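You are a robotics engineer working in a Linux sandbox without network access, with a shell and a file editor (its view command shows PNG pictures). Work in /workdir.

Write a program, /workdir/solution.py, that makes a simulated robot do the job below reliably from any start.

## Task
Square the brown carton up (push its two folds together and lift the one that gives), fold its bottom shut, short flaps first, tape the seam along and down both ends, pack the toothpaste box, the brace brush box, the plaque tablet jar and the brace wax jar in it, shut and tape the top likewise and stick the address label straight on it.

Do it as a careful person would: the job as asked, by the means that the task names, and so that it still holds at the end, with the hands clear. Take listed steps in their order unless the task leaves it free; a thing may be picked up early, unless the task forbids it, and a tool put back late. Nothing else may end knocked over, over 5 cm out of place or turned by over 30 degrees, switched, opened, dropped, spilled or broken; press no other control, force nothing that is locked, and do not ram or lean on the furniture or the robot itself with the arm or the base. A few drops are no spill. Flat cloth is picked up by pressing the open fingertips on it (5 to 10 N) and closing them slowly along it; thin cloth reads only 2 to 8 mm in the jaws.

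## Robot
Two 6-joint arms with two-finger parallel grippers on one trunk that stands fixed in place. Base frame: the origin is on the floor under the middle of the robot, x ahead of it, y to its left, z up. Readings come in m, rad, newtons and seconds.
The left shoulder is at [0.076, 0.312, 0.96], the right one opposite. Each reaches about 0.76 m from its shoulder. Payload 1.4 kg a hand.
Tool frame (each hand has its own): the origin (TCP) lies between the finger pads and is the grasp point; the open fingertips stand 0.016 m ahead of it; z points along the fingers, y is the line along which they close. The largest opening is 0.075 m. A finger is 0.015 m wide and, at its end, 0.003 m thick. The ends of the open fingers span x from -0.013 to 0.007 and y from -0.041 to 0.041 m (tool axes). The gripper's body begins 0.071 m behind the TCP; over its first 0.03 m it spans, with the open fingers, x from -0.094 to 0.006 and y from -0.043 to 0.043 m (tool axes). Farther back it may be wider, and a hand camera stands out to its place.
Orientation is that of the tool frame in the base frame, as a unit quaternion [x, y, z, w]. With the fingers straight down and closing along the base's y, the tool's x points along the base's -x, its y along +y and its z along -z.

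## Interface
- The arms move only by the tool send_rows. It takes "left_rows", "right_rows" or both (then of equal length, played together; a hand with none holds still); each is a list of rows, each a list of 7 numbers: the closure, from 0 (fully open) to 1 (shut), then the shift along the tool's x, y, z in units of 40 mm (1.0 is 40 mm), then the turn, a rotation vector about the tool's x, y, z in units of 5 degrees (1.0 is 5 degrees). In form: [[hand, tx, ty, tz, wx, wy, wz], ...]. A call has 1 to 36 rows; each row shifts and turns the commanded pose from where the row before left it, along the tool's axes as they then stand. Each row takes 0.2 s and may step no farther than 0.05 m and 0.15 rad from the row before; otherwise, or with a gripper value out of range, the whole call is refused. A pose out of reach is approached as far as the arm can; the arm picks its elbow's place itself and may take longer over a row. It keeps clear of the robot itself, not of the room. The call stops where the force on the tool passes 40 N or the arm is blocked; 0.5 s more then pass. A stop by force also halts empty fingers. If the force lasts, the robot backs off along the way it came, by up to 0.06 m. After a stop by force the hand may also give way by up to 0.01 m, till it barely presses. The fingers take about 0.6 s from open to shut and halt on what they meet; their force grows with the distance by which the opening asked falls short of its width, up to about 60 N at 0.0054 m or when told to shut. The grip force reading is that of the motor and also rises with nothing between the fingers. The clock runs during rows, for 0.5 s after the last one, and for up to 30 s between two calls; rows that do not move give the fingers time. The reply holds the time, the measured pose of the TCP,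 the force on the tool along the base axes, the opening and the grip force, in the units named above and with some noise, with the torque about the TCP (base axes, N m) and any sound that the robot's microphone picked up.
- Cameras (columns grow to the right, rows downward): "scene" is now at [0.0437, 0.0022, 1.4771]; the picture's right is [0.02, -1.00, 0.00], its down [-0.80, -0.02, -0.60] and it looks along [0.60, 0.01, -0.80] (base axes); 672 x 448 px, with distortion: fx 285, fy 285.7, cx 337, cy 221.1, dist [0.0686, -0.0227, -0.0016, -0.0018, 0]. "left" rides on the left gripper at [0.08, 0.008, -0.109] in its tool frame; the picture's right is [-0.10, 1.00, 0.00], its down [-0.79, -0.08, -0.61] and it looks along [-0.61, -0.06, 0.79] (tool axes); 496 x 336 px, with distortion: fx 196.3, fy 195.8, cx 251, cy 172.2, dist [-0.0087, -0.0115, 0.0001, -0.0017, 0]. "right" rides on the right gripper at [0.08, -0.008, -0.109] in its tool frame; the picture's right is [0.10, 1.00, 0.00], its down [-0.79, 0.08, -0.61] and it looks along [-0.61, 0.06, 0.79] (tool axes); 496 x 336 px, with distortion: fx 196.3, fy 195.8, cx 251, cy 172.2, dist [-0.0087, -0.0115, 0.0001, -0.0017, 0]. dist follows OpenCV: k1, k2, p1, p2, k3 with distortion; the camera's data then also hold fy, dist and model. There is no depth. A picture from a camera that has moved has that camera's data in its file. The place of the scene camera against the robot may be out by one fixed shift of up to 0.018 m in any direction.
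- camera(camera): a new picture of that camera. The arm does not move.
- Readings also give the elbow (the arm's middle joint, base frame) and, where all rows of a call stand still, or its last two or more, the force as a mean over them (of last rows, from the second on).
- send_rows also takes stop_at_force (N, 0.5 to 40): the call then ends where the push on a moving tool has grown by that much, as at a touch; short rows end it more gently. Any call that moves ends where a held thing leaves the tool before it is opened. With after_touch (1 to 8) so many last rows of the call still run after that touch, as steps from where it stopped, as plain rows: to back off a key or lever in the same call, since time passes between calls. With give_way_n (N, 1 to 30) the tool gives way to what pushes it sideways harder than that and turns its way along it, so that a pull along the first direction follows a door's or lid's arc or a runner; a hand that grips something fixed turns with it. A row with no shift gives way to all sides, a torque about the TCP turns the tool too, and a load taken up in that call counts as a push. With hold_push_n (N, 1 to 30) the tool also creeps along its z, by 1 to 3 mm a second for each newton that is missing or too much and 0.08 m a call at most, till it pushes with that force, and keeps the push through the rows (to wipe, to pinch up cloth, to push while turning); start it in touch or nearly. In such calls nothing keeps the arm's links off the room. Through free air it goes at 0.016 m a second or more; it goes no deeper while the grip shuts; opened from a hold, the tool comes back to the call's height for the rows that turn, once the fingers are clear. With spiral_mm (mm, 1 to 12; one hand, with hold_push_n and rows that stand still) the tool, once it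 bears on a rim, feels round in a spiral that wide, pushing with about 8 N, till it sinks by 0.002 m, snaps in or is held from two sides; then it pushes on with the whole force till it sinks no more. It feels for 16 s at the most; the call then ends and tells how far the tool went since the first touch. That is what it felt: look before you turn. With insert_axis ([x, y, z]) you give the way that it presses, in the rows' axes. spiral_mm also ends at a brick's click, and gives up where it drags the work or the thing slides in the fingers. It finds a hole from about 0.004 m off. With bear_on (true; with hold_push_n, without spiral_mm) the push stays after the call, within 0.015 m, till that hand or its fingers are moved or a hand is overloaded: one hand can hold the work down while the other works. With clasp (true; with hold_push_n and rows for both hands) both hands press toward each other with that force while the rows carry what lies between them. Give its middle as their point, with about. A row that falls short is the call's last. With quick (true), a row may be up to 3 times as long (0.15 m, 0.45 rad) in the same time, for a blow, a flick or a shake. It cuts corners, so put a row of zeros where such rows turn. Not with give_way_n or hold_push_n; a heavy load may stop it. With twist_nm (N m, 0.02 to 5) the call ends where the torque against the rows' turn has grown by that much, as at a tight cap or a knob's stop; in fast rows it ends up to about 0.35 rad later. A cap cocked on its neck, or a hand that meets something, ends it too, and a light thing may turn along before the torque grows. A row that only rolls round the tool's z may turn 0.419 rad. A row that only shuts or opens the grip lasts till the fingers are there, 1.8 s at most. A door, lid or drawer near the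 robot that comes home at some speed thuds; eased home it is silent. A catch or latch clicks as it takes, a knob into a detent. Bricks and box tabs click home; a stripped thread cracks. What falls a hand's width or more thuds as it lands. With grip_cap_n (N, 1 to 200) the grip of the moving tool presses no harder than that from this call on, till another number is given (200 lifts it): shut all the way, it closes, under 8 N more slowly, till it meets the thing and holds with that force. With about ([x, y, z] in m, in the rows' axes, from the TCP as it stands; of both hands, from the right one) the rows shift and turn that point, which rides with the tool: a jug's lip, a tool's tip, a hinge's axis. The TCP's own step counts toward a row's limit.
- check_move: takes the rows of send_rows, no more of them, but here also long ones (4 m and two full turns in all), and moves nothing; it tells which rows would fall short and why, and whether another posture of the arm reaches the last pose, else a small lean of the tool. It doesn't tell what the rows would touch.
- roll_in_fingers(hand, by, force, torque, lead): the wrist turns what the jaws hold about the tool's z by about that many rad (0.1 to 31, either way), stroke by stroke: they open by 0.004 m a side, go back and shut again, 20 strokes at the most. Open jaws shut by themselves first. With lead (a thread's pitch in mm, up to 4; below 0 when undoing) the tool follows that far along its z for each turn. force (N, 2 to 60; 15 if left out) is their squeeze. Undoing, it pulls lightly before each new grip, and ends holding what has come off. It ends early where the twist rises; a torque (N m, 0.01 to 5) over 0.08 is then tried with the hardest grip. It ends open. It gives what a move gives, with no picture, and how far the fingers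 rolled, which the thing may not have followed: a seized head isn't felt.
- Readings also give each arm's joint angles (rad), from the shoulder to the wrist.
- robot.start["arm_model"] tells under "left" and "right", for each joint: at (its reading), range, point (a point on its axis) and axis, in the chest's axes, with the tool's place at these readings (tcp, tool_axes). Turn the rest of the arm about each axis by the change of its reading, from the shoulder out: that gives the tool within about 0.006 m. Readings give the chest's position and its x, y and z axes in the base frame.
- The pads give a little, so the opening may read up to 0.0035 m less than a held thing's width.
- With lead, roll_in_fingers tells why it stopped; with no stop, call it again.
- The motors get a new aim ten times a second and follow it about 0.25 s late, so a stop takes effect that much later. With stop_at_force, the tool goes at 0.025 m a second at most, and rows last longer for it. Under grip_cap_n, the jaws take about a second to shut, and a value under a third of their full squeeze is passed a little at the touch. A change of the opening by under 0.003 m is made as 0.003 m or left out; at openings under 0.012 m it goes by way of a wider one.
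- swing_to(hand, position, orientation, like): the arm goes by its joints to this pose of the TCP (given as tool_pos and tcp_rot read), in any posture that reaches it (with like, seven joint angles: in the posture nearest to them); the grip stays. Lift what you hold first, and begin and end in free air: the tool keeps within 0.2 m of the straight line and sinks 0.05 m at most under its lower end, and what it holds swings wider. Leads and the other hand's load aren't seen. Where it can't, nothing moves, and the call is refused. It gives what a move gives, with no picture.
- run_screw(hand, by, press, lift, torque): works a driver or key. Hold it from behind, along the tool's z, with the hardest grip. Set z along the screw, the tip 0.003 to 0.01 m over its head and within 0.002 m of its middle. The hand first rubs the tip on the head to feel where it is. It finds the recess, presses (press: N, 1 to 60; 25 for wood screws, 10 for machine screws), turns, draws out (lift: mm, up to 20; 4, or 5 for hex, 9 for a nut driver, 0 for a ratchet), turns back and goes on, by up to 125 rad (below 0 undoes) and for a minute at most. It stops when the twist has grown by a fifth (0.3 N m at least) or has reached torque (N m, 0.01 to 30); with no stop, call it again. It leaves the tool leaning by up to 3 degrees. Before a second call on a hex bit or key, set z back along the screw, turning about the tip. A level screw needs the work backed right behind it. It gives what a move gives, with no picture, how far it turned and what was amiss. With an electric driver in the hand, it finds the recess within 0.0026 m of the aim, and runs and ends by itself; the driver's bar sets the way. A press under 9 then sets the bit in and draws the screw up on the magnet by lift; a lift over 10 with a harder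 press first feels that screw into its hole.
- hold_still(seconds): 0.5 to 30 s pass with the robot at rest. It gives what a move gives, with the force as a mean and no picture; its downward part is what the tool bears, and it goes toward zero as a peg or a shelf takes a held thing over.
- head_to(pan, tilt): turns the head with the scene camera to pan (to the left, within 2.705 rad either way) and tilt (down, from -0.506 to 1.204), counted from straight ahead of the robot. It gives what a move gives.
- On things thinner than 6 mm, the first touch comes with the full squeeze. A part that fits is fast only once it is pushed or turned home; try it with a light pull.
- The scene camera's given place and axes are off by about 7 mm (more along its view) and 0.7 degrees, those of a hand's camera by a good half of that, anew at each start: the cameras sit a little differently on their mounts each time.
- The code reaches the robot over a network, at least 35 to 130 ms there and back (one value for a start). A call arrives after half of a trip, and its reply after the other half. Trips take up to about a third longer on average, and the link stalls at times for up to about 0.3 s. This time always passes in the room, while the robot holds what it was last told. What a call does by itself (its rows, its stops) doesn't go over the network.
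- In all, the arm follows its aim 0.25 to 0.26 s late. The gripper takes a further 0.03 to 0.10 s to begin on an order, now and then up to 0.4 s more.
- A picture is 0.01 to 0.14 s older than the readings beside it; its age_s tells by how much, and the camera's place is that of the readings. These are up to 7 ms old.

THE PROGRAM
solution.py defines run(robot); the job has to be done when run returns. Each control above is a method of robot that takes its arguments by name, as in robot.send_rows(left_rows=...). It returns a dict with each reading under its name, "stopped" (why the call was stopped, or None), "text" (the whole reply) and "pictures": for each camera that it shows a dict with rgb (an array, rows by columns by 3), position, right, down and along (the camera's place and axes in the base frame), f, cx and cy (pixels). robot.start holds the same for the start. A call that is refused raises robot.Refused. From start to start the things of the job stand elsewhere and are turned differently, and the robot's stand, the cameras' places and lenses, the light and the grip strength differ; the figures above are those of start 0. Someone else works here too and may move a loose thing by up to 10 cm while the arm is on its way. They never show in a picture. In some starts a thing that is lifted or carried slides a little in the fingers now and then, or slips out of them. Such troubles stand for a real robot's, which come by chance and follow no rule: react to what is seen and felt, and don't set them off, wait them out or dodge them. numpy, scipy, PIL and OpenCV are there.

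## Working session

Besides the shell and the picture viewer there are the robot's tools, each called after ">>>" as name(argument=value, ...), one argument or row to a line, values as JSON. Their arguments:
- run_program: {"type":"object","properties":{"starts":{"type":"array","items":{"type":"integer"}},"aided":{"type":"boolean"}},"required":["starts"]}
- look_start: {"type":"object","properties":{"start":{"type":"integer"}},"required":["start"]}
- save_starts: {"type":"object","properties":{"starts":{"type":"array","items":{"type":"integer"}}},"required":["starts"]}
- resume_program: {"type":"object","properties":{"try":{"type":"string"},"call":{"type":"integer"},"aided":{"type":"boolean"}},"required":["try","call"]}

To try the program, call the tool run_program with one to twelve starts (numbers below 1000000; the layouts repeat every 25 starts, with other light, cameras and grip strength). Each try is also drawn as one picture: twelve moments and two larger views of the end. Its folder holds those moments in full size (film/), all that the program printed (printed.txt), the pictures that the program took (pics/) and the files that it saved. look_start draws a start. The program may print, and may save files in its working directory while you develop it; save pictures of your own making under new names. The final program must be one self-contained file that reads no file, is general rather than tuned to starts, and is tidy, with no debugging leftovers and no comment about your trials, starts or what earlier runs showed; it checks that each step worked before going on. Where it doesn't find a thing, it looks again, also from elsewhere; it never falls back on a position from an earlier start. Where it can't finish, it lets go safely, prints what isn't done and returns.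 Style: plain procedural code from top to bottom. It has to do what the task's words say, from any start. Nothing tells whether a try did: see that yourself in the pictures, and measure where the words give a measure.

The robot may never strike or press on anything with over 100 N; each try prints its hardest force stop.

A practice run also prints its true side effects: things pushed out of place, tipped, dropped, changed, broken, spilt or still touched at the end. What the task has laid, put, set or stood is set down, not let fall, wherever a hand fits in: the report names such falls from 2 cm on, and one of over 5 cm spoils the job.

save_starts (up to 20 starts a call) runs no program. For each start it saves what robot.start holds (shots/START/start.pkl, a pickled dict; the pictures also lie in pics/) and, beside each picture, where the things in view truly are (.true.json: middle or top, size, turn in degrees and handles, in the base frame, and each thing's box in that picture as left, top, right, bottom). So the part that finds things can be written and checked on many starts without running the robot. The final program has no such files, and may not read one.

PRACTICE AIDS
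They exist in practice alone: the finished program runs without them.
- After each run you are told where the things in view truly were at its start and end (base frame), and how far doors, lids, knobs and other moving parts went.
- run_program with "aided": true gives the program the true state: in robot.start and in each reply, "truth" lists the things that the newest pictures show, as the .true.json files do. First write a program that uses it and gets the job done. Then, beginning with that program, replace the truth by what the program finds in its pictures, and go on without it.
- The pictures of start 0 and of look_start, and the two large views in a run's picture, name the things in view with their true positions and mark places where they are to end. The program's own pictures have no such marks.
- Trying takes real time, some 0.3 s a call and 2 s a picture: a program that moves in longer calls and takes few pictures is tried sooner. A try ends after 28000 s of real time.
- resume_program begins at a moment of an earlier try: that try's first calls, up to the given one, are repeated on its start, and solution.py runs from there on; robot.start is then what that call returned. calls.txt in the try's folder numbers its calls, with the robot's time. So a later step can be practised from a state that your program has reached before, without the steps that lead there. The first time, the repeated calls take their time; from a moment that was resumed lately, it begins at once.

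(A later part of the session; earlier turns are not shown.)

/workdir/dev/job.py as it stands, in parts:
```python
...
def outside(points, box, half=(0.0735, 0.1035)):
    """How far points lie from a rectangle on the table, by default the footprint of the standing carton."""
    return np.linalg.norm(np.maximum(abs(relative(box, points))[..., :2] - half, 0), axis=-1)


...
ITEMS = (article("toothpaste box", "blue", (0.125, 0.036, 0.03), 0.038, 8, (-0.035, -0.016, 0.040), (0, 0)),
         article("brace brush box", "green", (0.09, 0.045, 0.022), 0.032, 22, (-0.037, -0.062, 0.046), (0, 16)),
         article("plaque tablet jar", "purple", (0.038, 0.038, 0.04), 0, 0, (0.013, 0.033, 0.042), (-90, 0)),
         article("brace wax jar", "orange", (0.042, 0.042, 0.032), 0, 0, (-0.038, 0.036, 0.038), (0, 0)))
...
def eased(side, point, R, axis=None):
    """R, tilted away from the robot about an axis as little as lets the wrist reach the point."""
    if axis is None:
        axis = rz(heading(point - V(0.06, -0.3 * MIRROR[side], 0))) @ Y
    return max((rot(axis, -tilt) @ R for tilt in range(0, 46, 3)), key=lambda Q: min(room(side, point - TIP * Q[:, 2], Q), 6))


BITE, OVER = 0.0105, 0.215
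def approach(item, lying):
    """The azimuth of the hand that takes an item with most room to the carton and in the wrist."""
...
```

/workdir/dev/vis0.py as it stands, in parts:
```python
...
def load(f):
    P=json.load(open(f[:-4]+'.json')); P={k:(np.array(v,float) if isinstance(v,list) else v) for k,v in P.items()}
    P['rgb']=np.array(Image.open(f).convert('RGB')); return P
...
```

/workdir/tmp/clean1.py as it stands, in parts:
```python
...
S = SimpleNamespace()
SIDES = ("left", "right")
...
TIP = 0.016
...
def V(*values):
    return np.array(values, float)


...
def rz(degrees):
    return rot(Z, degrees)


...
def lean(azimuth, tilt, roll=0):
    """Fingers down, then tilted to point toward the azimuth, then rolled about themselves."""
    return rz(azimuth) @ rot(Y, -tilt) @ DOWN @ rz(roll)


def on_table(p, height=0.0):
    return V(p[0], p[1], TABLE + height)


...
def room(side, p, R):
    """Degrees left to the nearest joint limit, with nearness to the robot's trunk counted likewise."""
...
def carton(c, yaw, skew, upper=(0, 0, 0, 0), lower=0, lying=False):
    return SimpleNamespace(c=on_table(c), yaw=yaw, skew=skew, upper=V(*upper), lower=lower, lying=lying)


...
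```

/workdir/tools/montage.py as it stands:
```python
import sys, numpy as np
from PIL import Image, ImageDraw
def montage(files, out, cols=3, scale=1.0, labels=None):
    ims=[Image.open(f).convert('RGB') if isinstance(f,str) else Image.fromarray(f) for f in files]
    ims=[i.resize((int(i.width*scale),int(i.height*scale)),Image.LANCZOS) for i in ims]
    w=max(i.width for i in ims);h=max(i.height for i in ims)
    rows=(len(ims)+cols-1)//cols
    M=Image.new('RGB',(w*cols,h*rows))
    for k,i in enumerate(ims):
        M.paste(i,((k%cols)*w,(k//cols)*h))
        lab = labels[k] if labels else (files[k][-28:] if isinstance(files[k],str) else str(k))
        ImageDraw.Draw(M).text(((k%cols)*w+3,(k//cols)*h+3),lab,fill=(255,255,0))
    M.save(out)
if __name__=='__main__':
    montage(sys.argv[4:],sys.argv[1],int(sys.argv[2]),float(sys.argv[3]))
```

>>> run_program(
  starts=[20,21,22,23,24,1002],
)

```text
start 20: the program ran to its end; ended at 781 s after 349 calls; force stops 0; side effects: none; picture: runs/109_start20/film.png
truly, at the start (base frame, m): brown carton middle [0.471, -0.055, 0.742], turned -92.0 degrees; toothpaste box middle [0.608, 0.19, 0.759], turned -90.0 degrees; brown carton inside top [0.427, -0.053, 0.813], turned -92.0 degrees; brace brush box middle [0.525, 0.19, 0.755], turned -90.0 degrees; plaque tablet jar middle [0.43, 0.23, 0.764], turned -90.0 degrees; brace wax jar middle [0.43, 0.152, 0.76], turned -90.0 degrees; address label middle [0.419, -0.537, 0.815], turned -83.0 degrees; brown carton back bottom flap middle [0.38, -0.191, 0.751], turned to 0.0 degrees (shut 90.0, open 0.0); brown carton front bottom flap middle [0.385, -0.052, 0.742], turned to 0.0 degrees (shut 90.0, open 0.0); brown carton left bottom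 flap middle [0.39, -0.022, 0.748], turned to 0.0 degrees (shut 90.0, open 0.0); brown carton back wall middle [0.466, -0.194, 0.751], turned to 178.0 degrees (shut 90.0, open 0.0); brown carton left wall middle [0.472, -0.025, 0.748], turned to 2.0 degrees (shut 90.0, open 0.0); folded teal t-shirt middle [0.494, 0.432, 0.792], turned -90.0 degrees; folded teal t-shirt middle [0.495, 0.433, 0.771], turned -89.0 degrees; brown carton back top flap middle [0.553, -0.198, 0.751], turned to 0.0 degrees (shut 90.0, open 0.0); brown carton front top flap middle [0.558, -0.058, 0.742], turned to 0.0 degrees (shut 90.0, open 0.0)
truly, at the end (base frame, m): brown carton middle [0.499, -0.037, 0.792], turned -80.0 degrees; toothpaste box middle [0.608, 0.19, 0.759], turned -90.0 degrees; brace brush box middle [0.525, 0.19, 0.755], turned -90.0 degrees; plaque tablet jar middle [0.43, 0.23, 0.764], turned -90.0 degrees; brace wax jar middle [0.43, 0.152, 0.76], turned -90.0 degrees; address label middle [0.419, -0.537, 0.815], turned -83.0 degrees; red tape gun middle [0.385, -0.338, 0.769], turned 44.0 degrees; label feeder middle [0.451, -0.533, 0.777], turned -83.0 degrees; folded teal t-shirt middle [0.494, 0.432, 0.792], turned -90.0 degrees; folded teal t-shirt middle [0.495, 0.433, 0.771], turned -89.0 degrees; folded teal t-shirt middle [0.499, 0.426, 0.75], turned -91.0 degrees; brown carton right top flap middle [0.446, -0.152, 0.875], turned to 0.0 degrees (shut 90.0, open 0.0); brown carton right wall middle [0.445, -0.153, 0.792], turned to 87.2 degrees (shut 90.0, open 0.0); brown carton back top flap middle [0.359, -0.067, 0.879], turned to 1.3 degrees (shut 90.0, open 0.0)
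truly, parts that move: brown carton back bottom flap turns from 90 (shut) to 0 (open) degrees: 0 at the start, -21.3 to 90.4 on the way, 90.3 at the end; brown carton front bottom flap turns from 90 (shut) to 0 (open) degrees: 0 at the start, -0.4 to 90.4 on the way, 90.2 at the end; brown carton left bottom flap turns from 90 (shut) to 0 (open) degrees: 0 at the start, 0 to 165.2 on the way, 89.9 at the end; brown carton back wall turns from 90 (shut) to 0 (open) degrees: 178 at the start, 45 to 178 on the way, 92.8 at the end; brown carton left wall turns from 90 (shut) to 0 (open) degrees: 2 at the start, 2 to 135 on the way, 87.2 at the end; brown carton back top flap turns from 90 (shut) to 0 (open) degrees: 0 at the start, -0.7 to 4.1 on the way, 1.3 at the end; brown carton front top flap turns from 90 (shut) to 0 (open) degrees: 0 at the start, -15.5 to 5.3 on the way, -1.5 at the end; brown carton left top flap turns from 90 (shut) to 0 (open) degrees: 0 at the start, 0 to 0 on the way, 0 at the end
Stopped because a move was cut short (out of reach). Not done: packing it, shutting and taping its top, labelling it.

start 21: the program ran to its end; ended at 703 s after 278 calls; force stops 0; side effects: none; picture: runs/109_start21/film.png
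truly, at the start (base frame, m): brown carton middle [0.479, -0.009, 0.742], turned -76.0 degrees; toothpaste box middle [0.607, 0.251, 0.759], turned -89.0 degrees; brown carton inside top [0.436, -0.02, 0.813], turned -76.0 degrees; brace brush box middle [0.524, 0.25, 0.755], turned -89.0 degrees; plaque tablet jar middle [0.428, 0.288, 0.764], turned -89.0 degrees; brace wax jar middle [0.43, 0.21, 0.76], turned -89.0 degrees; address label middle [0.476, -0.485, 0.815], turned -92.0 degrees; folded teal t-shirt middle [0.494, 0.482, 0.792], turned -90.0 degrees; folded teal t-shirt middle [0.495, 0.483, 0.771], turned -89.0 degrees; brown carton back bottom flap middle [0.43, -0.166, 0.751], turned to 0.0 degrees (shut 90.0, open 0.0); folded teal t-shirt middle [0.499, 0.476, 0.75], turned -91.0 degrees; brown carton front bottom flap middle [0.395, -0.031, 0.742], turned to 0.0 degrees (shut 90.0, open 0.0); brown carton left bottom flap middle [0.392, -0.001, 0.748], turned to 0.0 degrees (shut 90.0, open 0.0); brown carton back wall middle [0.513, -0.145, 0.751], turned to 178.0 degrees (shut 90.0, open 0.0); brown carton left wall middle [0.471, 0.02, 0.748], turned to 2.0 degrees (shut 90.0, open 0.0); brown carton back top flap middle [0.597, -0.124, 0.751], turned to 0.0 degrees (shut 90.0, open 0.0)
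truly, at the end (base frame, m): brown carton middle [0.434, -0.06, 0.861], turned -34.0 degrees; toothpaste box middle [0.607, 0.251, 0.759], turned -89.0 degrees; brown carton inside top [0.474, 0.0, 0.906], turned -34.0 degrees; brace brush box middle [0.524, 0.25, 0.755], turned -89.0 degrees; plaque tablet jar middle [0.428, 0.288, 0.764], turned -89.0 degrees; brace wax jar middle [0.43, 0.21, 0.76], turned -89.0 degrees; address label middle [0.476, -0.485, 0.815], turned -92.0 degrees; folded teal t-shirt middle [0.494, 0.482, 0.792], turned -90.0 degrees; folded teal t-shirt middle [0.495, 0.483, 0.771], turned -89.0 degrees; label feeder middle [0.507, -0.486, 0.777], turned -92.0 degrees; folded teal t-shirt middle [0.499, 0.476, 0.75], turned -91.0 degrees; white goods tray middle [0.509, 0.249, 0.745], turned -89.0 degrees; red tape gun middle [0.65, -0.378, 0.789], turned -142.0 degrees
truly, parts that move: brown carton back bottom flap turns from 90 (shut) to 0 (open) degrees: 0 at the start, -19.8 to 90.4 on the way, 90.4 at the end; brown carton front bottom flap turns from 90 (shut) to 0 (open) degrees: 0 at the start, -2 to 90.4 on the way, 90.3 at the end; brown carton left bottom flap turns from 90 (shut) to 0 (open) degrees: 0 at the start, 0 to 164.4 on the way, 91.4 at the end; brown carton back wall turns from 90 (shut) to 0 (open) degrees: 178 at the start, 45 to 178 on the way, 92.7 at the end; brown carton left wall turns from 90 (shut) to 0 (open) degrees: 2 at the start, 2 to 135 on the way, 87.3 at the end; brown carton back top flap turns from 90 (shut) to 0 (open) degrees: 0 at the start, 0 to 3.2 on the way, 0.6 at the end; brown carton left top flap turns from 90 (shut) to 0 (open) degrees: 0 at the start, 0 to 0 on the way, -0 at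 the end; brown carton front top flap turns from 90 (shut) to 0 (open) degrees: 0 at the start, -3.6 to 4.2 on the way, 0.2 at the end
Stopped because the tape gun lies out of reach. Not done: shutting and taping its bottom, packing it, shutting and taping its top, labelling it.

start 22: the program ran to its end; ended at 1267 s after 501 calls; force stops 0; side effects: none; picture: runs/109_start22/film.png
truly, at the start (base frame, m): toothpaste box middle [0.609, 0.254, 0.759], turned -92.0 degrees; brown carton inside top [0.47, 0.02, 0.813], turned -90.0 degrees; brace brush box middle [0.526, 0.256, 0.755], turned -92.0 degrees; plaque tablet jar middle [0.432, 0.299, 0.764], turned -92.0 degrees; brace wax jar middle [0.43, 0.221, 0.76], turned -92.0 degrees; address label middle [0.386, -0.479, 0.815], turned -88.0 degrees; brown carton back bottom flap middle [0.429, -0.12, 0.751], turned to 0.0 degrees (shut 90.0, open 0.0); brown carton front bottom flap middle [0.429, 0.02, 0.742], turned to 0.0 degrees (shut 90.0, open 0.0); brown carton left bottom flap middle [0.433, 0.05, 0.748], turned to 0.0 degrees (shut 90.0, open 0.0); folded teal t-shirt middle [0.494, 0.482, 0.792], turned -90.0 degrees; folded teal t-shirt middle [0.495, 0.483, 0.771], turned -89.0 degrees; brown carton back wall middle [0.515, -0.12, 0.751], turned to 178.0 degrees (shut 90.0, open 0.0); folded teal t-shirt middle [0.499, 0.476, 0.75], turned -91.0 degrees; brown carton left wall middle [0.515, 0.05, 0.748], turned to 2.0 degrees (shut 90.0, open 0.0); brown carton back top flap middle [0.601, -0.12, 0.751], turned to 0.0 degrees (shut 90.0, open 0.0); brown carton left top flap middle [0.597, 0.05, 0.748], turned to 0.0 degrees (shut 90.0, open 0.0)
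truly, at the end (base frame, m): brown carton middle [0.494, 0.069, 0.792], turned -33.0 degrees; address label middle [0.439, -0.018, 0.845], turned 59.0 degrees; label feeder middle [0.418, -0.477, 0.777], turned -88.0 degrees; folded teal t-shirt middle [0.494, 0.482, 0.792], turned -90.0 degrees; folded teal t-shirt middle [0.495, 0.483, 0.771], turned -89.0 degrees; folded teal t-shirt middle [0.499, 0.476, 0.75], turned -91.0 degrees; red tape gun middle [0.532, -0.304, 0.769], turned 5.0 degrees; white goods tray middle [0.511, 0.257, 0.745], turned -92.0 degrees
truly, parts that move: brown carton back bottom flap turns from 90 (shut) to 0 (open) degrees: 0 at the start, -20.5 to 90.4 on the way, 90.2 at the end; brown carton front bottom flap turns from 90 (shut) to 0 (open) degrees: 0 at the start, -0.8 to 90.4 on the way, 90.1 at the end; brown carton left bottom flap turns from 90 (shut) to 0 (open) degrees: 0 at the start, 0 to 164.5 on the way, 89.7 at the end; brown carton back wall turns from 90 (shut) to 0 (open) degrees: 178 at the start, 45 to 178 on the way, 92.8 at the end; brown carton left wall turns from 90 (shut) to 0 (open) degrees: 2 at the start, 2 to 135 on the way, 87.2 at the end; brown carton back top flap turns from 90 (shut) to 0 (open) degrees: 0 at the start, -0.8 to 90.3 on the way, 90.3 at the end; brown carton left top flap turns from 90 (shut) to 0 (open) degrees: 0 at the start, 0 to 164.2 on the way, 90.1 at the end; brown carton front top flap turns from 90 (shut) to 0 (open) degrees: 0 at the start, -15.1 to 90.3 on the way, 90.3 at the end
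The carton is packed, taped and labelled.

start 23: the program ran to its end; ended at 1283 s after 539 calls; force stops 0; side effects: none; picture: runs/109_start23/film.png
truly, at the start (base frame, m): toothpaste box middle [0.608, 0.29, 0.759], turned -90.0 degrees; brown carton inside top [0.466, 0.065, 0.813], turned -93.0 degrees; brace brush box middle [0.525, 0.29, 0.755], turned -90.0 degrees; plaque tablet jar middle [0.43, 0.33, 0.764], turned -90.0 degrees; brace wax jar middle [0.43, 0.252, 0.76], turned -90.0 degrees; address label middle [0.469, -0.433, 0.815], turned -95.0 degrees; brown carton back bottom flap middle [0.418, -0.073, 0.751], turned to 0.0 degrees (shut 90.0, open 0.0); brown carton front bottom flap middle [0.424, 0.066, 0.742], turned to 0.0 degrees (shut 90.0, open 0.0); brown carton left bottom flap middle [0.429, 0.096, 0.748], turned to 0.0 degrees (shut 90.0, open 0.0); brown carton back wall middle [0.504, -0.077, 0.751], turned to 178.0 degrees (shut 90.0, open 0.0); folded teal t-shirt middle [0.494, 0.532, 0.792], turned -90.0 degrees; folded teal t-shirt middle [0.495, 0.533, 0.771], turned -89.0 degrees; folded teal t-shirt middle [0.499, 0.526, 0.75], turned -91.0 degrees; brown carton left wall middle [0.512, 0.093, 0.748], turned to 2.0 degrees (shut 90.0, open 0.0); brown carton back top flap middle [0.59, -0.081, 0.751], turned to 0.0 degrees (shut 90.0, open 0.0); red tape gun middle [0.528, -0.262, 0.769], turned 4.0 degrees
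truly, at the end (base frame, m): brown carton middle [0.493, 0.075, 0.792], turned -35.0 degrees; brown carton inside top [0.452, 0.016, 0.748], turned -35.0 degrees; address label middle [0.442, -0.015, 0.845], turned 54.0 degrees; folded teal t-shirt middle [0.494, 0.532, 0.792], turned -90.0 degrees; folded teal t-shirt middle [0.495, 0.533, 0.771], turned -89.0 degrees; label feeder middle [0.501, -0.436, 0.777], turned -95.0 degrees; folded teal t-shirt middle [0.499, 0.526, 0.75], turned -91.0 degrees; white goods tray middle [0.51, 0.29, 0.745], turned -90.0 degrees; red tape gun middle [0.527, -0.265, 0.769], turned 3.0 degrees
truly, parts that move: brown carton back bottom flap turns from 90 (shut) to 0 (open) degrees: 0 at the start, -14.4 to 90.4 on the way, 90.2 at the end; brown carton front bottom flap turns from 90 (shut) to 0 (open) degrees: 0 at the start, -1.5 to 90.4 on the way, 90.1 at the end; brown carton left bottom flap turns from 90 (shut) to 0 (open) degrees: 0 at the start, 0 to 164.9 on the way, 89.8 at the end; brown carton back wall turns from 90 (shut) to 0 (open) degrees: 178 at the start, 45 to 178 on the way, 92.8 at the end; brown carton left wall turns from 90 (shut) to 0 (open) degrees: 2 at the start, 2 to 135 on the way, 87.2 at the end; brown carton back top flap turns from 90 (shut) to 0 (open) degrees: 0 at the start, -0.2 to 90.3 on the way, 90.2 at the end; brown carton left top flap turns from 90 (shut) to 0 (open) degrees: 0 at the start, 0 to 164.6 on the way, 90.4 at the end; brown carton front top flap turns from 90 (shut) to 0 (open) degrees: 0 at the start, -13.8 to 90.4 on the way, 90.3 at the end
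The carton is packed, taped and labelled.

start 24: the program ran to its end; ended at 1257 s after 514 calls; force stops 0; side effects: none; picture: runs/109_start24/film.png
truly, at the start (base frame, m): brown carton middle [0.412, -0.005, 0.742], turned -85.0 degrees; toothpaste box middle [0.558, 0.24, 0.759], turned -90.0 degrees; brown carton inside top [0.367, -0.008, 0.813], turned -85.0 degrees; brace brush box middle [0.475, 0.24, 0.755], turned -90.0 degrees; plaque tablet jar middle [0.38, 0.28, 0.764], turned -90.0 degrees; brace wax jar middle [0.38, 0.202, 0.76], turned -90.0 degrees; address label middle [0.418, -0.49, 0.815], turned -83.0 degrees; brown carton back bottom flap middle [0.337, -0.151, 0.751], turned to 0.0 degrees (shut 90.0, open 0.0); brown carton front bottom flap middle [0.326, -0.011, 0.742], turned to 0.0 degrees (shut 90.0, open 0.0); brown carton left bottom flap middle [0.327, 0.019, 0.748], turned to 0.0 degrees (shut 90.0, open 0.0); folded teal t-shirt middle [0.444, 0.482, 0.792], turned -90.0 degrees; brown carton back wall middle [0.423, -0.144, 0.751], turned to 178.0 degrees (shut 90.0, open 0.0); brown carton left wall middle [0.41, 0.025, 0.748], turned to 2.0 degrees (shut 90.0, open 0.0); folded teal t-shirt middle [0.445, 0.483, 0.771], turned -89.0 degrees; folded teal t-shirt middle [0.449, 0.476, 0.75], turned -91.0 degrees; brown carton back top flap middle [0.509, -0.137, 0.751], turned to 0.0 degrees (shut 90.0, open 0.0)
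truly, at the end (base frame, m): brown carton middle [0.502, 0.045, 0.792], turned -37.0 degrees; address label middle [0.443, -0.035, 0.845], turned 53.0 degrees; folded teal t-shirt middle [0.444, 0.482, 0.792], turned -90.0 degrees; label feeder middle [0.45, -0.486, 0.777], turned -83.0 degrees; folded teal t-shirt middle [0.445, 0.483, 0.771], turned -89.0 degrees; folded teal t-shirt middle [0.449, 0.476, 0.75], turned -91.0 degrees; red tape gun middle [0.479, -0.314, 0.769], turned -5.0 degrees; white goods tray middle [0.46, 0.24, 0.745], turned -90.0 degrees
truly, parts that move: brown carton back bottom flap turns from 90 (shut) to 0 (open) degrees: 0 at the start, -21 to 90.4 on the way, 90.1 at the end; brown carton front bottom flap turns from 90 (shut) to 0 (open) degrees: 0 at the start, -1.5 to 90.4 on the way, 90 at the end; brown carton left bottom flap turns from 90 (shut) to 0 (open) degrees: 0 at the start, 0 to 164.9 on the way, 89.8 at the end; brown carton back wall turns from 90 (shut) to 0 (open) degrees: 178 at the start, 45 to 178 on the way, 92.8 at the end; brown carton left wall turns from 90 (shut) to 0 (open) degrees: 2 at the start, 2 to 135 on the way, 87.2 at the end; brown carton back top flap turns from 90 (shut) to 0 (open) degrees: 0 at the start, -0.6 to 90.3 on the way, 90.2 at the end; brown carton left top flap turns from 90 (shut) to 0 (open) degrees: 0 at the start, 0 to 165.6 on the way, 90.6 at the end; brown carton front top flap turns from 90 (shut) to 0 (open) degrees: 0 at the start, -13.6 to 90.4 on the way, 90.3 at the end
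The carton is packed, taped and labelled.

start 1002: the program ran to its end; ended at 1330 s after 539 calls; force stops 0; side effects: none; picture: runs/109_start1002/film.png
truly, at the start (base frame, m): brown carton middle [0.43, -0.012, 0.742], turned -77.0 degrees; toothpaste box middle [0.558, 0.24, 0.759], turned -90.0 degrees; brown carton inside top [0.387, -0.022, 0.813], turned -77.0 degrees; brace brush box middle [0.475, 0.24, 0.755], turned -90.0 degrees; plaque tablet jar middle [0.38, 0.28, 0.764], turned -90.0 degrees; brace wax jar middle [0.38, 0.202, 0.76], turned -90.0 degrees; address label middle [0.426, -0.485, 0.815], turned -94.0 degrees; folded teal t-shirt middle [0.444, 0.482, 0.792], turned -90.0 degrees; brown carton left bottom flap middle [0.343, -0.001, 0.748], turned to 0.0 degrees (shut 90.0, open 0.0); brown carton front bottom flap middle [0.346, -0.031, 0.742], turned to 0.0 degrees (shut 90.0, open 0.0); folded teal t-shirt middle [0.445, 0.483, 0.771], turned -89.0 degrees; brown carton back bottom flap middle [0.377, -0.167, 0.751], turned to 0.0 degrees (shut 90.0, open 0.0); folded teal t-shirt middle [0.449, 0.476, 0.75], turned -91.0 degrees; brown carton left wall middle [0.424, 0.017, 0.748], turned to 2.0 degrees (shut 90.0, open 0.0); brown carton back wall middle [0.461, -0.148, 0.751], turned to 178.0 degrees (shut 90.0, open 0.0); brown carton left top flap middle [0.504, 0.036, 0.748], turned to 0.0 degrees (shut 90.0, open 0.0)
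truly, at the end (base frame, m): brown carton middle [0.51, 0.042, 0.792], turned -37.0 degrees; brown carton inside top [0.467, -0.015, 0.748], turned -37.0 degrees; address label middle [0.45, -0.043, 0.845], turned 53.0 degrees; folded teal t-shirt middle [0.444, 0.482, 0.792], turned -90.0 degrees; folded teal t-shirt middle [0.445, 0.483, 0.771], turned -89.0 degrees; label feeder middle [0.457, -0.487, 0.777], turned -94.0 degrees; folded teal t-shirt middle [0.449, 0.476, 0.75], turned -91.0 degrees; red tape gun middle [0.44, -0.33, 0.769], turned 3.0 degrees; white goods tray middle [0.46, 0.24, 0.745], turned -90.0 degrees
truly, parts that move: brown carton left bottom flap turns from 90 (shut) to 0 (open) degrees: 0 at the start, 0 to 164.5 on the way, 89.8 at the end; brown carton front bottom flap turns from 90 (shut) to 0 (open) degrees: 0 at the start, -0.4 to 90.4 on the way, 90 at the end; brown carton back bottom flap turns from 90 (shut) to 0 (open) degrees: 0 at the start, -21.8 to 90.4 on the way, 90.2 at the end; brown carton left wall turns from 90 (shut) to 0 (open) degrees: 2 at the start, 2 to 135 on the way, 87.2 at the end; brown carton back wall turns from 90 (shut) to 0 (open) degrees: 178 at the start, 45 to 178 on the way, 92.8 at the end; brown carton left top flap turns from 90 (shut) to 0 (open) degrees: 0 at the start, 0 to 164.1 on the way, 91 at the end; brown carton front top flap turns from 90 (shut) to 0 (open) degrees: 0 at the start, -16.4 to 90.4 on the way, 90.3 at the end; brown carton back top flap turns from 90 (shut) to 0 (open) degrees: 0 at the start, -0.5 to 90.4 on the way, 90.3 at the end
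The carton is packed, taped and labelled.
```

```bash
cd /workdir; ls runs/109_start20 runs/109_start21; tail -75 runs/109_start20/calls.txt | cut -c1-220
```

```text
runs/109_start20:
calls.txt
film
film.png
pics
printed.txt
solution.py

runs/109_start21:
calls.txt
film
film.png
pics
printed.txt
solution.py
275 645.1 s send_rows
276 645.2 s camera
277 651.6 s send_rows
278 651.7 s camera
279 654.0 s send_rows
280 655.6 s send_rows
281 657.8 s send_rows
282 662.4 s send_rows
283 664.0 s send_rows
284 665.8 s send_rows
285 667.1 s send_rows
286 671.4 s send_rows
287 671.5 s camera
288 675.6 s send_rows
289 675.7 s camera
290 678.9 s send_rows
291 679.0 s camera
292 682.8 s send_rows
293 683.2 s camera
294 687.2 s send_rows
295 687.2 s camera
296 691.2 s send_rows
297 692.0 s send_rows
298 692.8 s send_rows
299 693.6 s send_rows
300 694.8 s send_rows
301 698.3 s send_rows
302 698.4 s camera
303 699.1 s camera
304 703.2 s send_rows
305 703.3 s camera
306 706.5 s send_rows
307 706.6 s camera
308 710.2 s send_rows
309 710.5 s camera
310 714.6 s send_rows
311 714.7 s camera
312 718.8 s send_rows
313 719.6 s send_rows
314 720.4 s send_rows
315 721.1 s send_rows
316 722.4 s send_rows
317 725.8 s send_rows
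318 725.9 s camera
319 726.6 s camera
320 730.7 s send_rows
321 730.8 s camera
322 734.0 s send_rows
323 734.1 s camera
324 737.7 s send_rows
325 738.0 s camera
326 742.0 s send_rows
327 742.1 s camera
328 746.1 s send_rows
329 746.9 s send_rows
330 747.6 s send_rows
331 748.4 s send_rows
332 749.9 s send_rows
333 753.3 s send_rows
334 753.4 s camera
335 754.0 s camera
336 758.2 s send_rows
337 758.3 s camera
338 761.5 s send_rows
339 761.6 s camera
340 765.2 s send_rows
341 765.5 s camera
342 769.5 s send_rows
343 769.6 s camera
344 773.4 s send_rows
345 774.2 s send_rows
346 775.0 s send_rows
347 775.8 s send_rows
348 777.0 s send_rows
349 780.5 s send_rows
```

View /workdir/runs/109_start20/film.png

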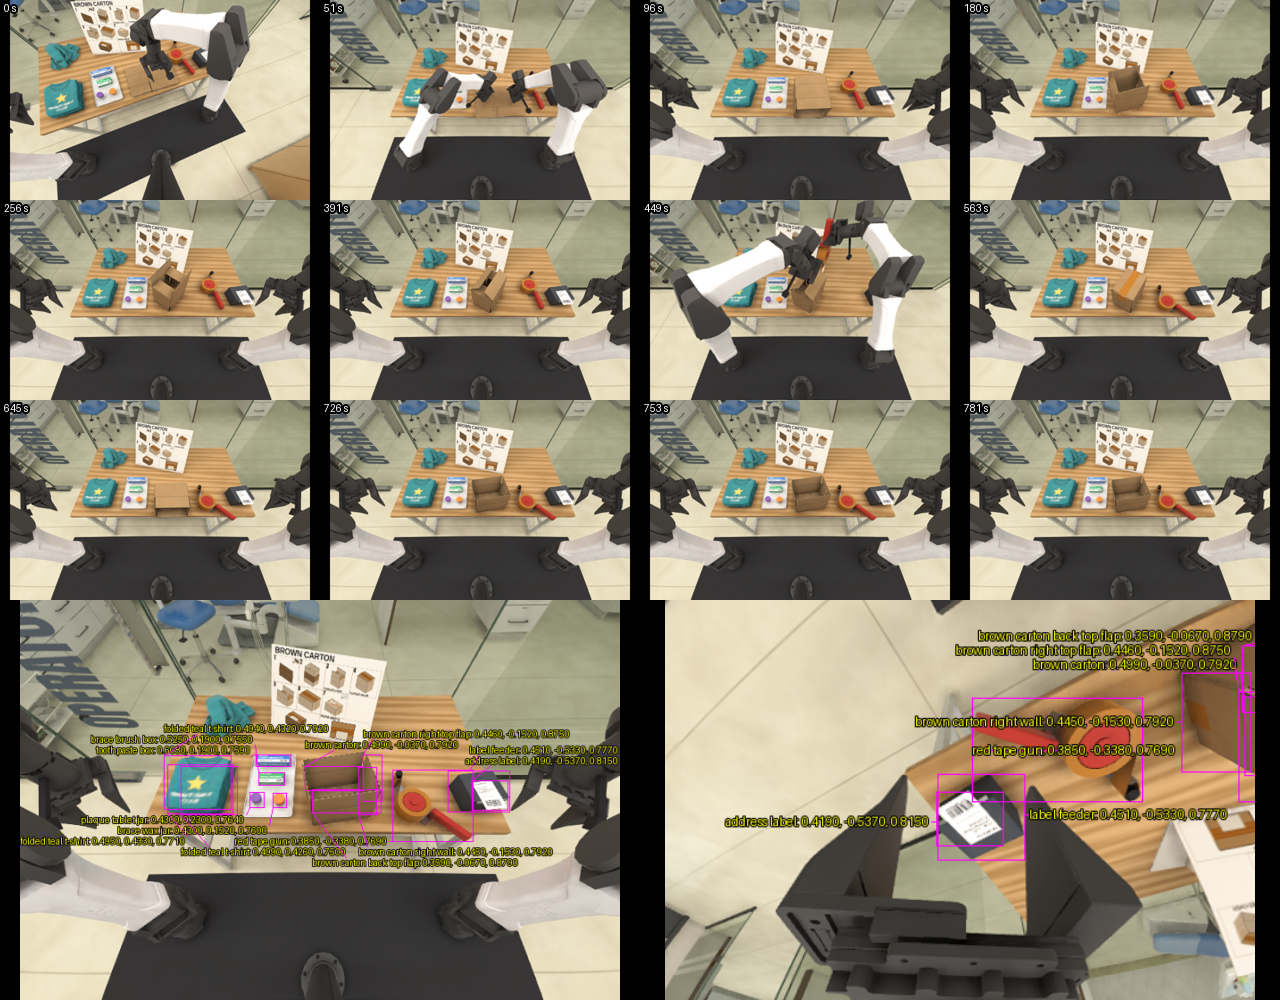

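View /workdir/runs/109_start21/film.png

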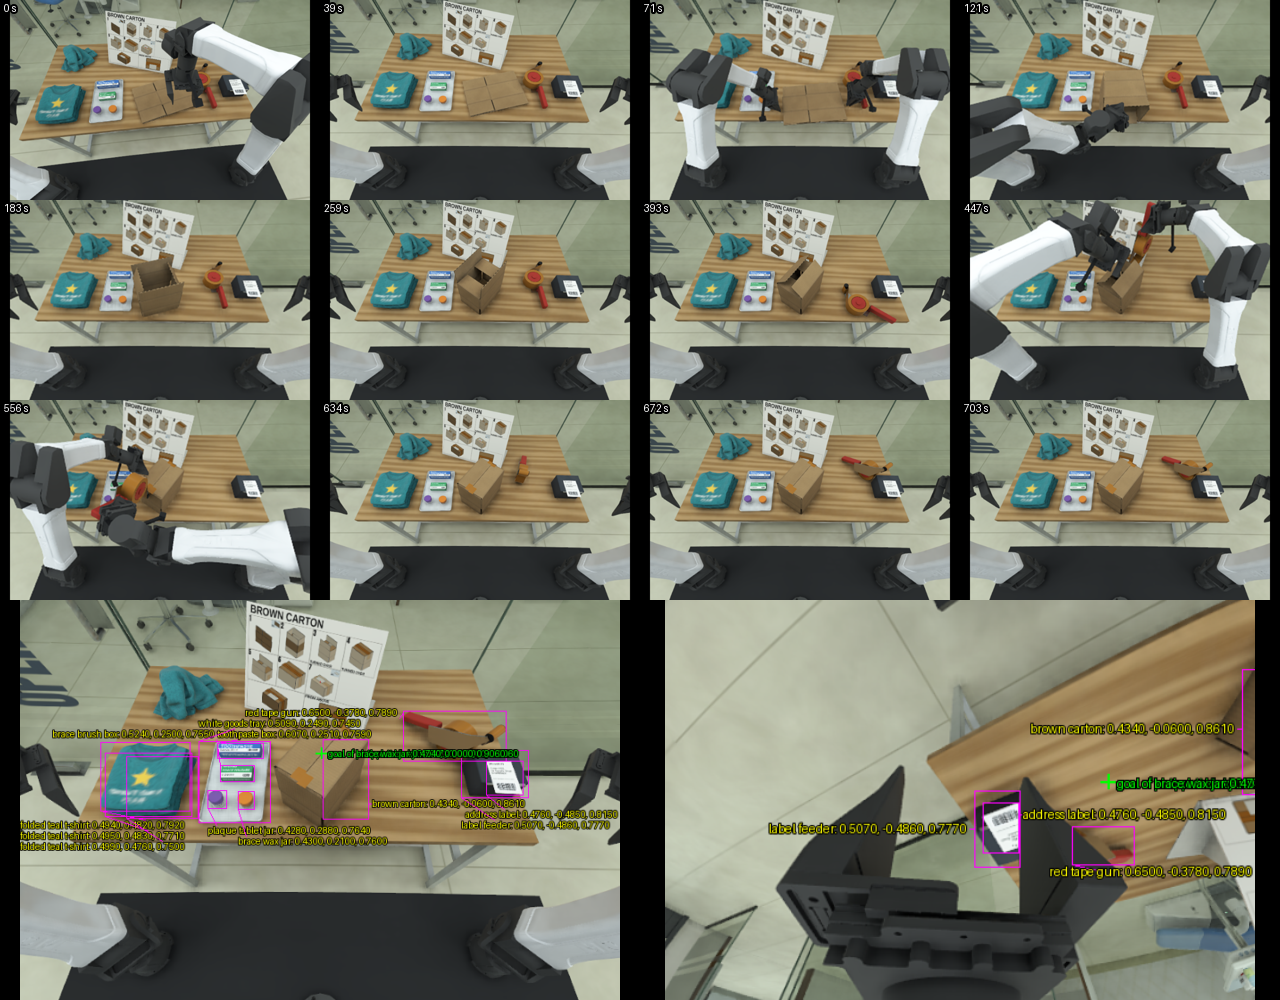

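```bash
cd /workdir && cat dev/o.py | head -60; ls runs/109_start20/pics | tail -42 | grep png | tr '\n' ' '; echo; sed -n 195,280p runs/109_start21/calls.txt | awk '{printf "%s:%s:%s ", $1,$2,substr($4,1,1)}'; echo; ls runs/109_start21/pics | grep png | tail -24 | tr '\n' ' '; ls runs/109_start21/film
```

```text
"""offline: core + job + helpers"""
import sys,os,glob,pickle,time
sys.path[:0]=['/workdir/dev','/workdir/tools']
BLOB=None
exec(open('/workdir/dev/core.py').read()+(open('/workdir/dev/job.py').read() if os.path.exists('/workdir/dev/job.py') else '')+open('/workdir/dev/dbg.py').read())
from montage import montage
loud=sight; sight=_sight
S.x=np.zeros(N); S.P=np.diag(DOUBT**2); S.n=0
def rundir(n,st=None): return sorted(glob.glob(f'/workdir/runs/{int(n):03d}_'+('*' if st is None else f'start{st}')))[0]
def pics(n,st=None):
    D=pickle.load(open(rundir(n,st)+'/pics.pkl','rb'))
    for d in D: d['P']['rgb']=cv2.imdecode(d['P']['rgb'],1); d['T']={t['name']:t for t in d['truth'] or []}
    return D
def state(d):
    for k,v in pickle.loads(d['S']).items(): setattr(S,k,v)
def draw(view,shape,z,im=None,col=(0,255,255),zoom=2):
    im=cv2.resize(view.rgb,None,fx=zoom,fy=zoom,interpolation=cv2.INTER_CUBIC) if im is None else im
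    place,_=outline(view,shape,z,8/zoom)
    for u in place(z): cv2.circle(im,tuple(np.rint(((u+0.5)*zoom-0.5)*16).astype(int)),14,col,-1,cv2.LINE_AA,4)
    return im
def refit(d,zoom=1,crop=None):
    state(d); v=develop(d['name'],d['P']); r=sight(v,shape_of(S.guess)); im=cv2.resize(v.rgb,None,fx=zoom,fy=zoom,interpolation=cv2.INTER_CUBIC)
    place,normal=outline(v,shape_of(S.guess),r.z,6 if d['name']!='scene' else 3.5); uv=place(r.z); e,dark=edge_strength(v,uv,normal,6,True)
    m=2.5*1.5*gaussian_filter1d(e,1.5,1,mode='constant')[:,12]
    for u,a,k in zip(uv,m,dark[:,12]): cv2.circle(im,tuple(np.rint(((u+0.5)*zoom-0.5)*16).astype(int)),16,(0,0,255) if k else (0,255,0) if a>0.12 else (255,255,0) if a>0.05 else (255,0,0),-1,cv2.LINE_AA,4)
    print(d['n'],d['name'],f'{r.score:.0f}/{r.share:.2f}/{r.count}',mm(r.z[:3]),np.round(r.z[3:6],1),np.round(r.z[6:]*[1e3,1e3,1,1,1,1,1,1],1))
    return im if crop is None else im[crop[1]*zoom:crop[3]*zoom,crop[0]*zoom:crop[2]*zoom]
def wall(d,end,box=None,top=0.125):
    state(d); v=develop(d['name'],d['P']); b=box or S.box
    vs=np.arange(-0.08,0.08,0.0005)*-end; hs=np.arange(top,-0.005,-0.0005)
    P=b.c+np.stack(np.broadcast_arrays(vs[None,:],end*0.1035,hs[:,None]),-1)@rz(b.yaw).T
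    im=cv2.remap(v.rgb,pixels(v,P).astype(np.float32),None,cv2.INTER_CUBIC)
    for h in np.arange(0,top,0.01):
        y=int((top-h)/0.0005); cv2.line(im,(0,y),(12,y),(255,255,255),1); cv2.putText(im,str(int(round(h*1000))),(14,y+4),0,0.35,(255,255,255),1)
    return im
332_right.png 334_scene.png 336_left.png 343_scene.png 344_scene.png 346_left.png 348_right.png 350_scene.png 352_left.png 359_scene.png 360_scene.png 362_left.png 364_right.png 366_scene.png 368_left.png 375_scene.png 376_scene.png 378_left.png 380_right.png 382_scene.png 384_left.png 
195:441.5:s 196:443.2:s 197:447.0:s 198:447.1:c 199:448.7:s 200:455.0:s 201:462.9:s 202:463.7:s 203:466.7:s 204:473.8:s 205:480.3:s 206:483.7:s 207:489.6:s 208:497.4:s 209:499.3:s 210:502.5:s 211:510.6:s 212:511.4:s 213:518.7:s 214:522.2:s 215:526.8:s 216:529.4:s 217:537.2:s 218:538.9:s 219:540.9:s 220:546.8:s 221:549.4:s 222:555.9:s 223:563.1:s 224:567.8:s 225:573.3:s 226:575.5:s 227:582.6:s 228:590.5:s 229:591.3:s 230:596.1:s 231:602.4:s 232:604.6:s 233:607.1:s 234:609.5:s 235:612.8:s 236:618.4:s 237:622.3:s 238:627.1:s 239:628.9:s 240:630.2:s 241:633.4:s 242:633.5:c 243:634.2:c 244:636.3:c 245:640.4:s 246:640.6:c 247:644.0:s 248:644.2:c 249:647.6:s 250:647.9:c 251:651.2:s 252:651.3:c 253:653.7:s 254:654.8:s 255:656.6:s 256:657.8:s 257:661.5:s 258:665.7:s 259:668.0:s 260:671.2:s 261:671.3:c 262:672.0:c 263:675.4:s 264:675.6:c 265:677.3:s 266:680.4:s 267:680.5:c 268:682.6:c 269:686.8:s 270:686.9:c 271:690.4:s 272:690.5:c 273:694.0:s 274:694.3:c 275:697.7:s 276:697.8:c 277:699.5:s 278:702.6:s 
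206_right.png 214_scene.png 215_scene.png 217_left.png 219_right.png 221_scene.png 223_right.png 233_left.png 283_scene.png 284_scene.png 285_scene.png 287_left.png 289_right.png 291_scene.png 293_right.png 302_scene.png 303_scene.png 305_right.png 308_scene.png 309_scene.png 311_left.png 313_right.png 315_scene.png 317_right.png 00_0s.png
01_39s.png
02_71s.png
03_121s.png
04_183s.png
05_259s.png
06_393s.png
07_447s.png
08_556s.png
09_634s.png
10_672s.png
11_703s.png
```

```bash
cd /workdir && python3 - <<'E'
import json,glob,numpy as np
for f in sorted(glob.glob('runs/109_start20/pics/*left.json'))[-9:]:
    d=json.load(open(f)); print(f.split('/')[-1], np.round(d['position'],3), np.round(d['along'],2), np.round(d['right'],2))
E
```

```text
319_left.json [0.245 0.099 0.979] [ 0.08 -1.    0.01] [0.4  0.04 0.92]
330_left.json [0.273 0.109 1.094] [ 0.56 -0.74 -0.36] [0.81 0.58 0.08]
336_left.json [0.566 0.116 0.979] [ 0.25  0.59 -0.77] [-0.97  0.1  -0.23]
346_left.json [0.276 0.116 1.096] [ 0.57 -0.75 -0.34] [0.81 0.58 0.08]
352_left.json [0.564 0.118 0.982] [ 0.25  0.59 -0.77] [-0.97  0.1  -0.23]
362_left.json [0.277 0.114 1.098] [ 0.57 -0.74 -0.35] [0.81 0.58 0.08]
368_left.json [0.568 0.118 0.983] [ 0.25  0.59 -0.77] [-0.97  0.1  -0.23]
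378_left.json [0.282 0.113 1.095] [ 0.57 -0.75 -0.35] [0.81 0.58 0.08]
384_left.json [0.572 0.117 0.982] [ 0.25  0.59 -0.77] [-0.97  0.1  -0.23]
```

```bash
cd /workdir && cat > tmp/t20.py <<'E'
exec(open('/workdir/dev/o.py').read())
S.pivot={s:TIP*Z for s in SIDES}
S.box=carton(V(0.43,-0.05),10,90,lower=90)
item=ITEMS[0]
for c in [(0.608,0.19),(0.6,0.185),(0.615,0.195),(0.608,0.24),(0.558,0.24)]:
  for yaw in (-96,-93,-90,-87,-84):
    lying=SimpleNamespace(c=on_table(V(*c)),yaw=yaw,sides=item.sides)
    out=[]
    for az in (yaw,yaw+180):
        ends = lying.c + np.array([V(-0.12, 0, 0), V(0.1, 0, 0), V(0, 0.05, 0), V(0, -0.05, 0)]) @ rz(az).T
        wrist = room("left", lying.c + 0.04 * Z, lean(az, 0))
        point = lying.c - (item.off_middle + 0.0015) * rz(az)[:, 0] + (0.004 + 0.03 - BITE) * Z
        rr=[]
        for lift in (0,0.05,0.19):
            R=eased("left", point + lift * Z, lean(az, item.dip)); rr.append((round(room('left',point+lift*Z-TIP*R[:,2],R)),round(np.degrees(np.arccos(-R[2,2])))))
        out.append((az,round(outside(ends,S.box).min(),3),round(wrist,1),rr))
    print(c,approach(item,lying),out)
E
python3 tmp/t20.py; python3 - <<'E'
import sys,cv2,glob
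sys.path.insert(0,'/workdir/tools')
import numpy as np
fs=['/workdir/runs/109_start21/pics/'+n for n in ('233_left.png','283_scene.png','287_left.png','289_right.png','293_right.png','302_scene.png')]+['/workdir/runs/109_start21/film/08_556s.png','/workdir/runs/109_start20/pics/336_left.png']
ims=[cv2.resize(cv2.imread(f),(600,400)) for f in fs]
ims.append(np.zeros_like(ims[0]))
cv2.imwrite('/workdir/tmp/m.png',np.vstack([np.hstack(ims[i:i+3]) for i in (0,3,6)]))
E
```

```text
(0.608, 0.19) -96 [(-96, np.float64(0.116), np.float64(-10.2), [(19, 12), (10, 12), (16, 23)]), (84, np.float64(0.11), np.float64(-10.2), [(13, 11), (18, 13), (11, 21)])]
(0.608, 0.19) -93 [(-93, np.float64(0.121), np.float64(-10.2), [(20, 12), (12, 12), (17, 23)]), (87, np.float64(0.116), np.float64(-10.2), [(11, 11), (17, 13), (9, 21)])]
(0.608, 0.19) -90 [(-90, np.float64(0.126), np.float64(-10.2), [(8, 11), (14, 13), (19, 23)]), (90, np.float64(0.123), np.float64(-10.2), [(9, 10), (15, 13), (7, 20)])]
(0.608, 0.19) -87 [(-87, np.float64(0.131), np.float64(-10.2), [(10, 11), (15, 13), (20, 24)]), (93, np.float64(0.129), np.float64(-10.2), [(7, 10), (12, 12), (12, 23)])]
(0.608, 0.19) -84 [(-84, np.float64(0.137), np.float64(-10.2), [(12, 11), (17, 13), (7, 21)]), (96, np.float64(0.135), np.float64(-10.2), [(9, 12), (9, 12), (9, 22)])]
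(0.6, 0.185) -96 [(-96, np.float64(0.107), np.float64(-10.2), [(12, 10), (17, 12), (8, 20)]), (84, np.float64(0.102), np.float64(-10.2), [(19, 11), (11, 11), (17, 21)])]
(0.6, 0.185) -93 [(-93, np.float64(0.112), np.float64(-10.2), [(14, 10), (19, 13), (10, 20)]), (87, np.float64(0.108), np.float64(-10.2), [(17, 11), (9, 11), (15, 21)])]
(0.6, 0.185) -90 [(-90, np.float64(0.117), np.float64(-10.2), [(16, 11), (20, 13), (12, 21)]), (90, np.float64(0.114), np.float64(-10.2), [(14, 10), (6, 10), (14, 20)])]
(0.6, 0.185) -87 [(-87, np.float64(0.123), np.float64(-10.2), [(17, 11), (8, 11), (13, 21)]), (93, np.float64(0.12), np.float64(-10.2), [(11, 10), (11, 12), (11, 20)])]
(0.6, 0.185) -84 [(-84, np.float64(0.128), np.float64(-10.2), [(19, 11), (10, 11), (15, 21)]), (96, np.float64(0.126), np.float64(-10.2), [(8, 10), (8, 12), (8, 19)])]
(0.615, 0.195) -96 [(-96, np.float64(0.124), np.float64(-10.2), [(13, 12), (18, 14), (10, 22)]), (84, np.float64(0.118), np.float64(-10.2), [(6, 11), (13, 13), (19, 24)])]
(0.615, 0.195) -93 [(-93, np.float64(0.129), np.float64(-10.2), [(15, 12), (19, 15), (12, 23)]), (87, np.float64(0.124), np.float64(-10.2), [(18, 13), (11, 13), (18, 24)])]
(0.615, 0.195) -90 [(-90, np.float64(0.134), np.float64(-10.2), [(16, 13), (21, 15), (13, 23)]), (90, np.float64(0.13), np.float64(-10.2), [(15, 13), (9, 13), (15, 23)])]
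(0.615, 0.195) -87 [(-87, np.float64(0.139), np.float64(-10.2), [(18, 13), (8, 13), (15, 24)]), (93, np.float64(0.137), np.float64(-10.2), [(12, 12), (7, 12), (12, 23)])]
(0.615, 0.195) -84 [(-84, np.float64(0.144), np.float64(-10.2), [(19, 13), (10, 13), (16, 24)]), (96, np.float64(0.143), np.float64(-10.2), [(9, 12), (9, 14), (9, 22)])]
(0.608, 0.24) -96 [(-96, np.float64(0.136), np.float64(-10.2), [(10, 10), (15, 12), (20, 22)]), (84, np.float64(0.124), np.float64(-10.2), [(9, 10), (15, 12), (20, 22)])]
(0.608, 0.24) -93 [(-93, np.float64(0.14), np.float64(-10.2), [(12, 10), (17, 12), (7, 20)]), (87, np.float64(0.13), np.float64(-10.2), [(7, 9), (13, 11), (19, 21)])]
(0.608, 0.24) -90 [(-90, np.float64(0.145), np.float64(-10.2), [(13, 10), (18, 12), (9, 20)]), (90, np.float64(0.135), np.float64(-10.2), [(20, 11), (12, 11), (17, 21)])]
(0.608, 0.24) -87 [(-87, np.float64(0.149), np.float64(-10.2), [(15, 10), (20, 13), (11, 20)]), (93, np.float64(0.141), np.float64(-10.2), [(17, 11), (10, 11), (16, 21)])]
(0.608, 0.24) -84 [(-84, np.float64(0.154), np.float64(-10.2), [(17, 11), (7, 11), (12, 21)]), (96, np.float64(0.147), np.float64(-10.2), [(14, 10), (7, 10), (14, 20)])]
(0.558, 0.24) -96 [(-96, np.float64(0.099), np.float64(24.2), [(24, 8), (15, 8), (10, 14)]), (84, np.float64(0.083), np.float64(24.6), [(24, 8), (14, 8), (10, 14)])]
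(0.558, 0.24) -93 [(-93, np.float64(0.102), np.float64(23.4), [(25, 8), (16, 8), (11, 14)]), (87, np.float64(0.087), np.float64(25.4), [(22, 8), (13, 8), (9, 13)])]
(0.558, 0.24) -90 [(-90, np.float64(0.105), np.float64(22.6), [(26, 8), (17, 8), (12, 15)]), (90, np.float64(0.092), np.float64(26.1), [(19, 8), (12, 8), (8, 13)])]
(0.558, 0.24) -87 [(-87, np.float64(0.109), np.float64(21.8), [(27, 8), (18, 8), (13, 15)]), (93, np.float64(0.097), np.float64(23.1), [(16, 8), (11, 8), (7, 13)])]
(0.558, 0.24) -84 [(-84, np.float64(0.113), np.float64(20.9), [(28, 8), (19, 8), (6, 13)]), (96, np.float64(0.103), np.float64(20.1), [(13, 8), (10, 8), (6, 12)])]
```

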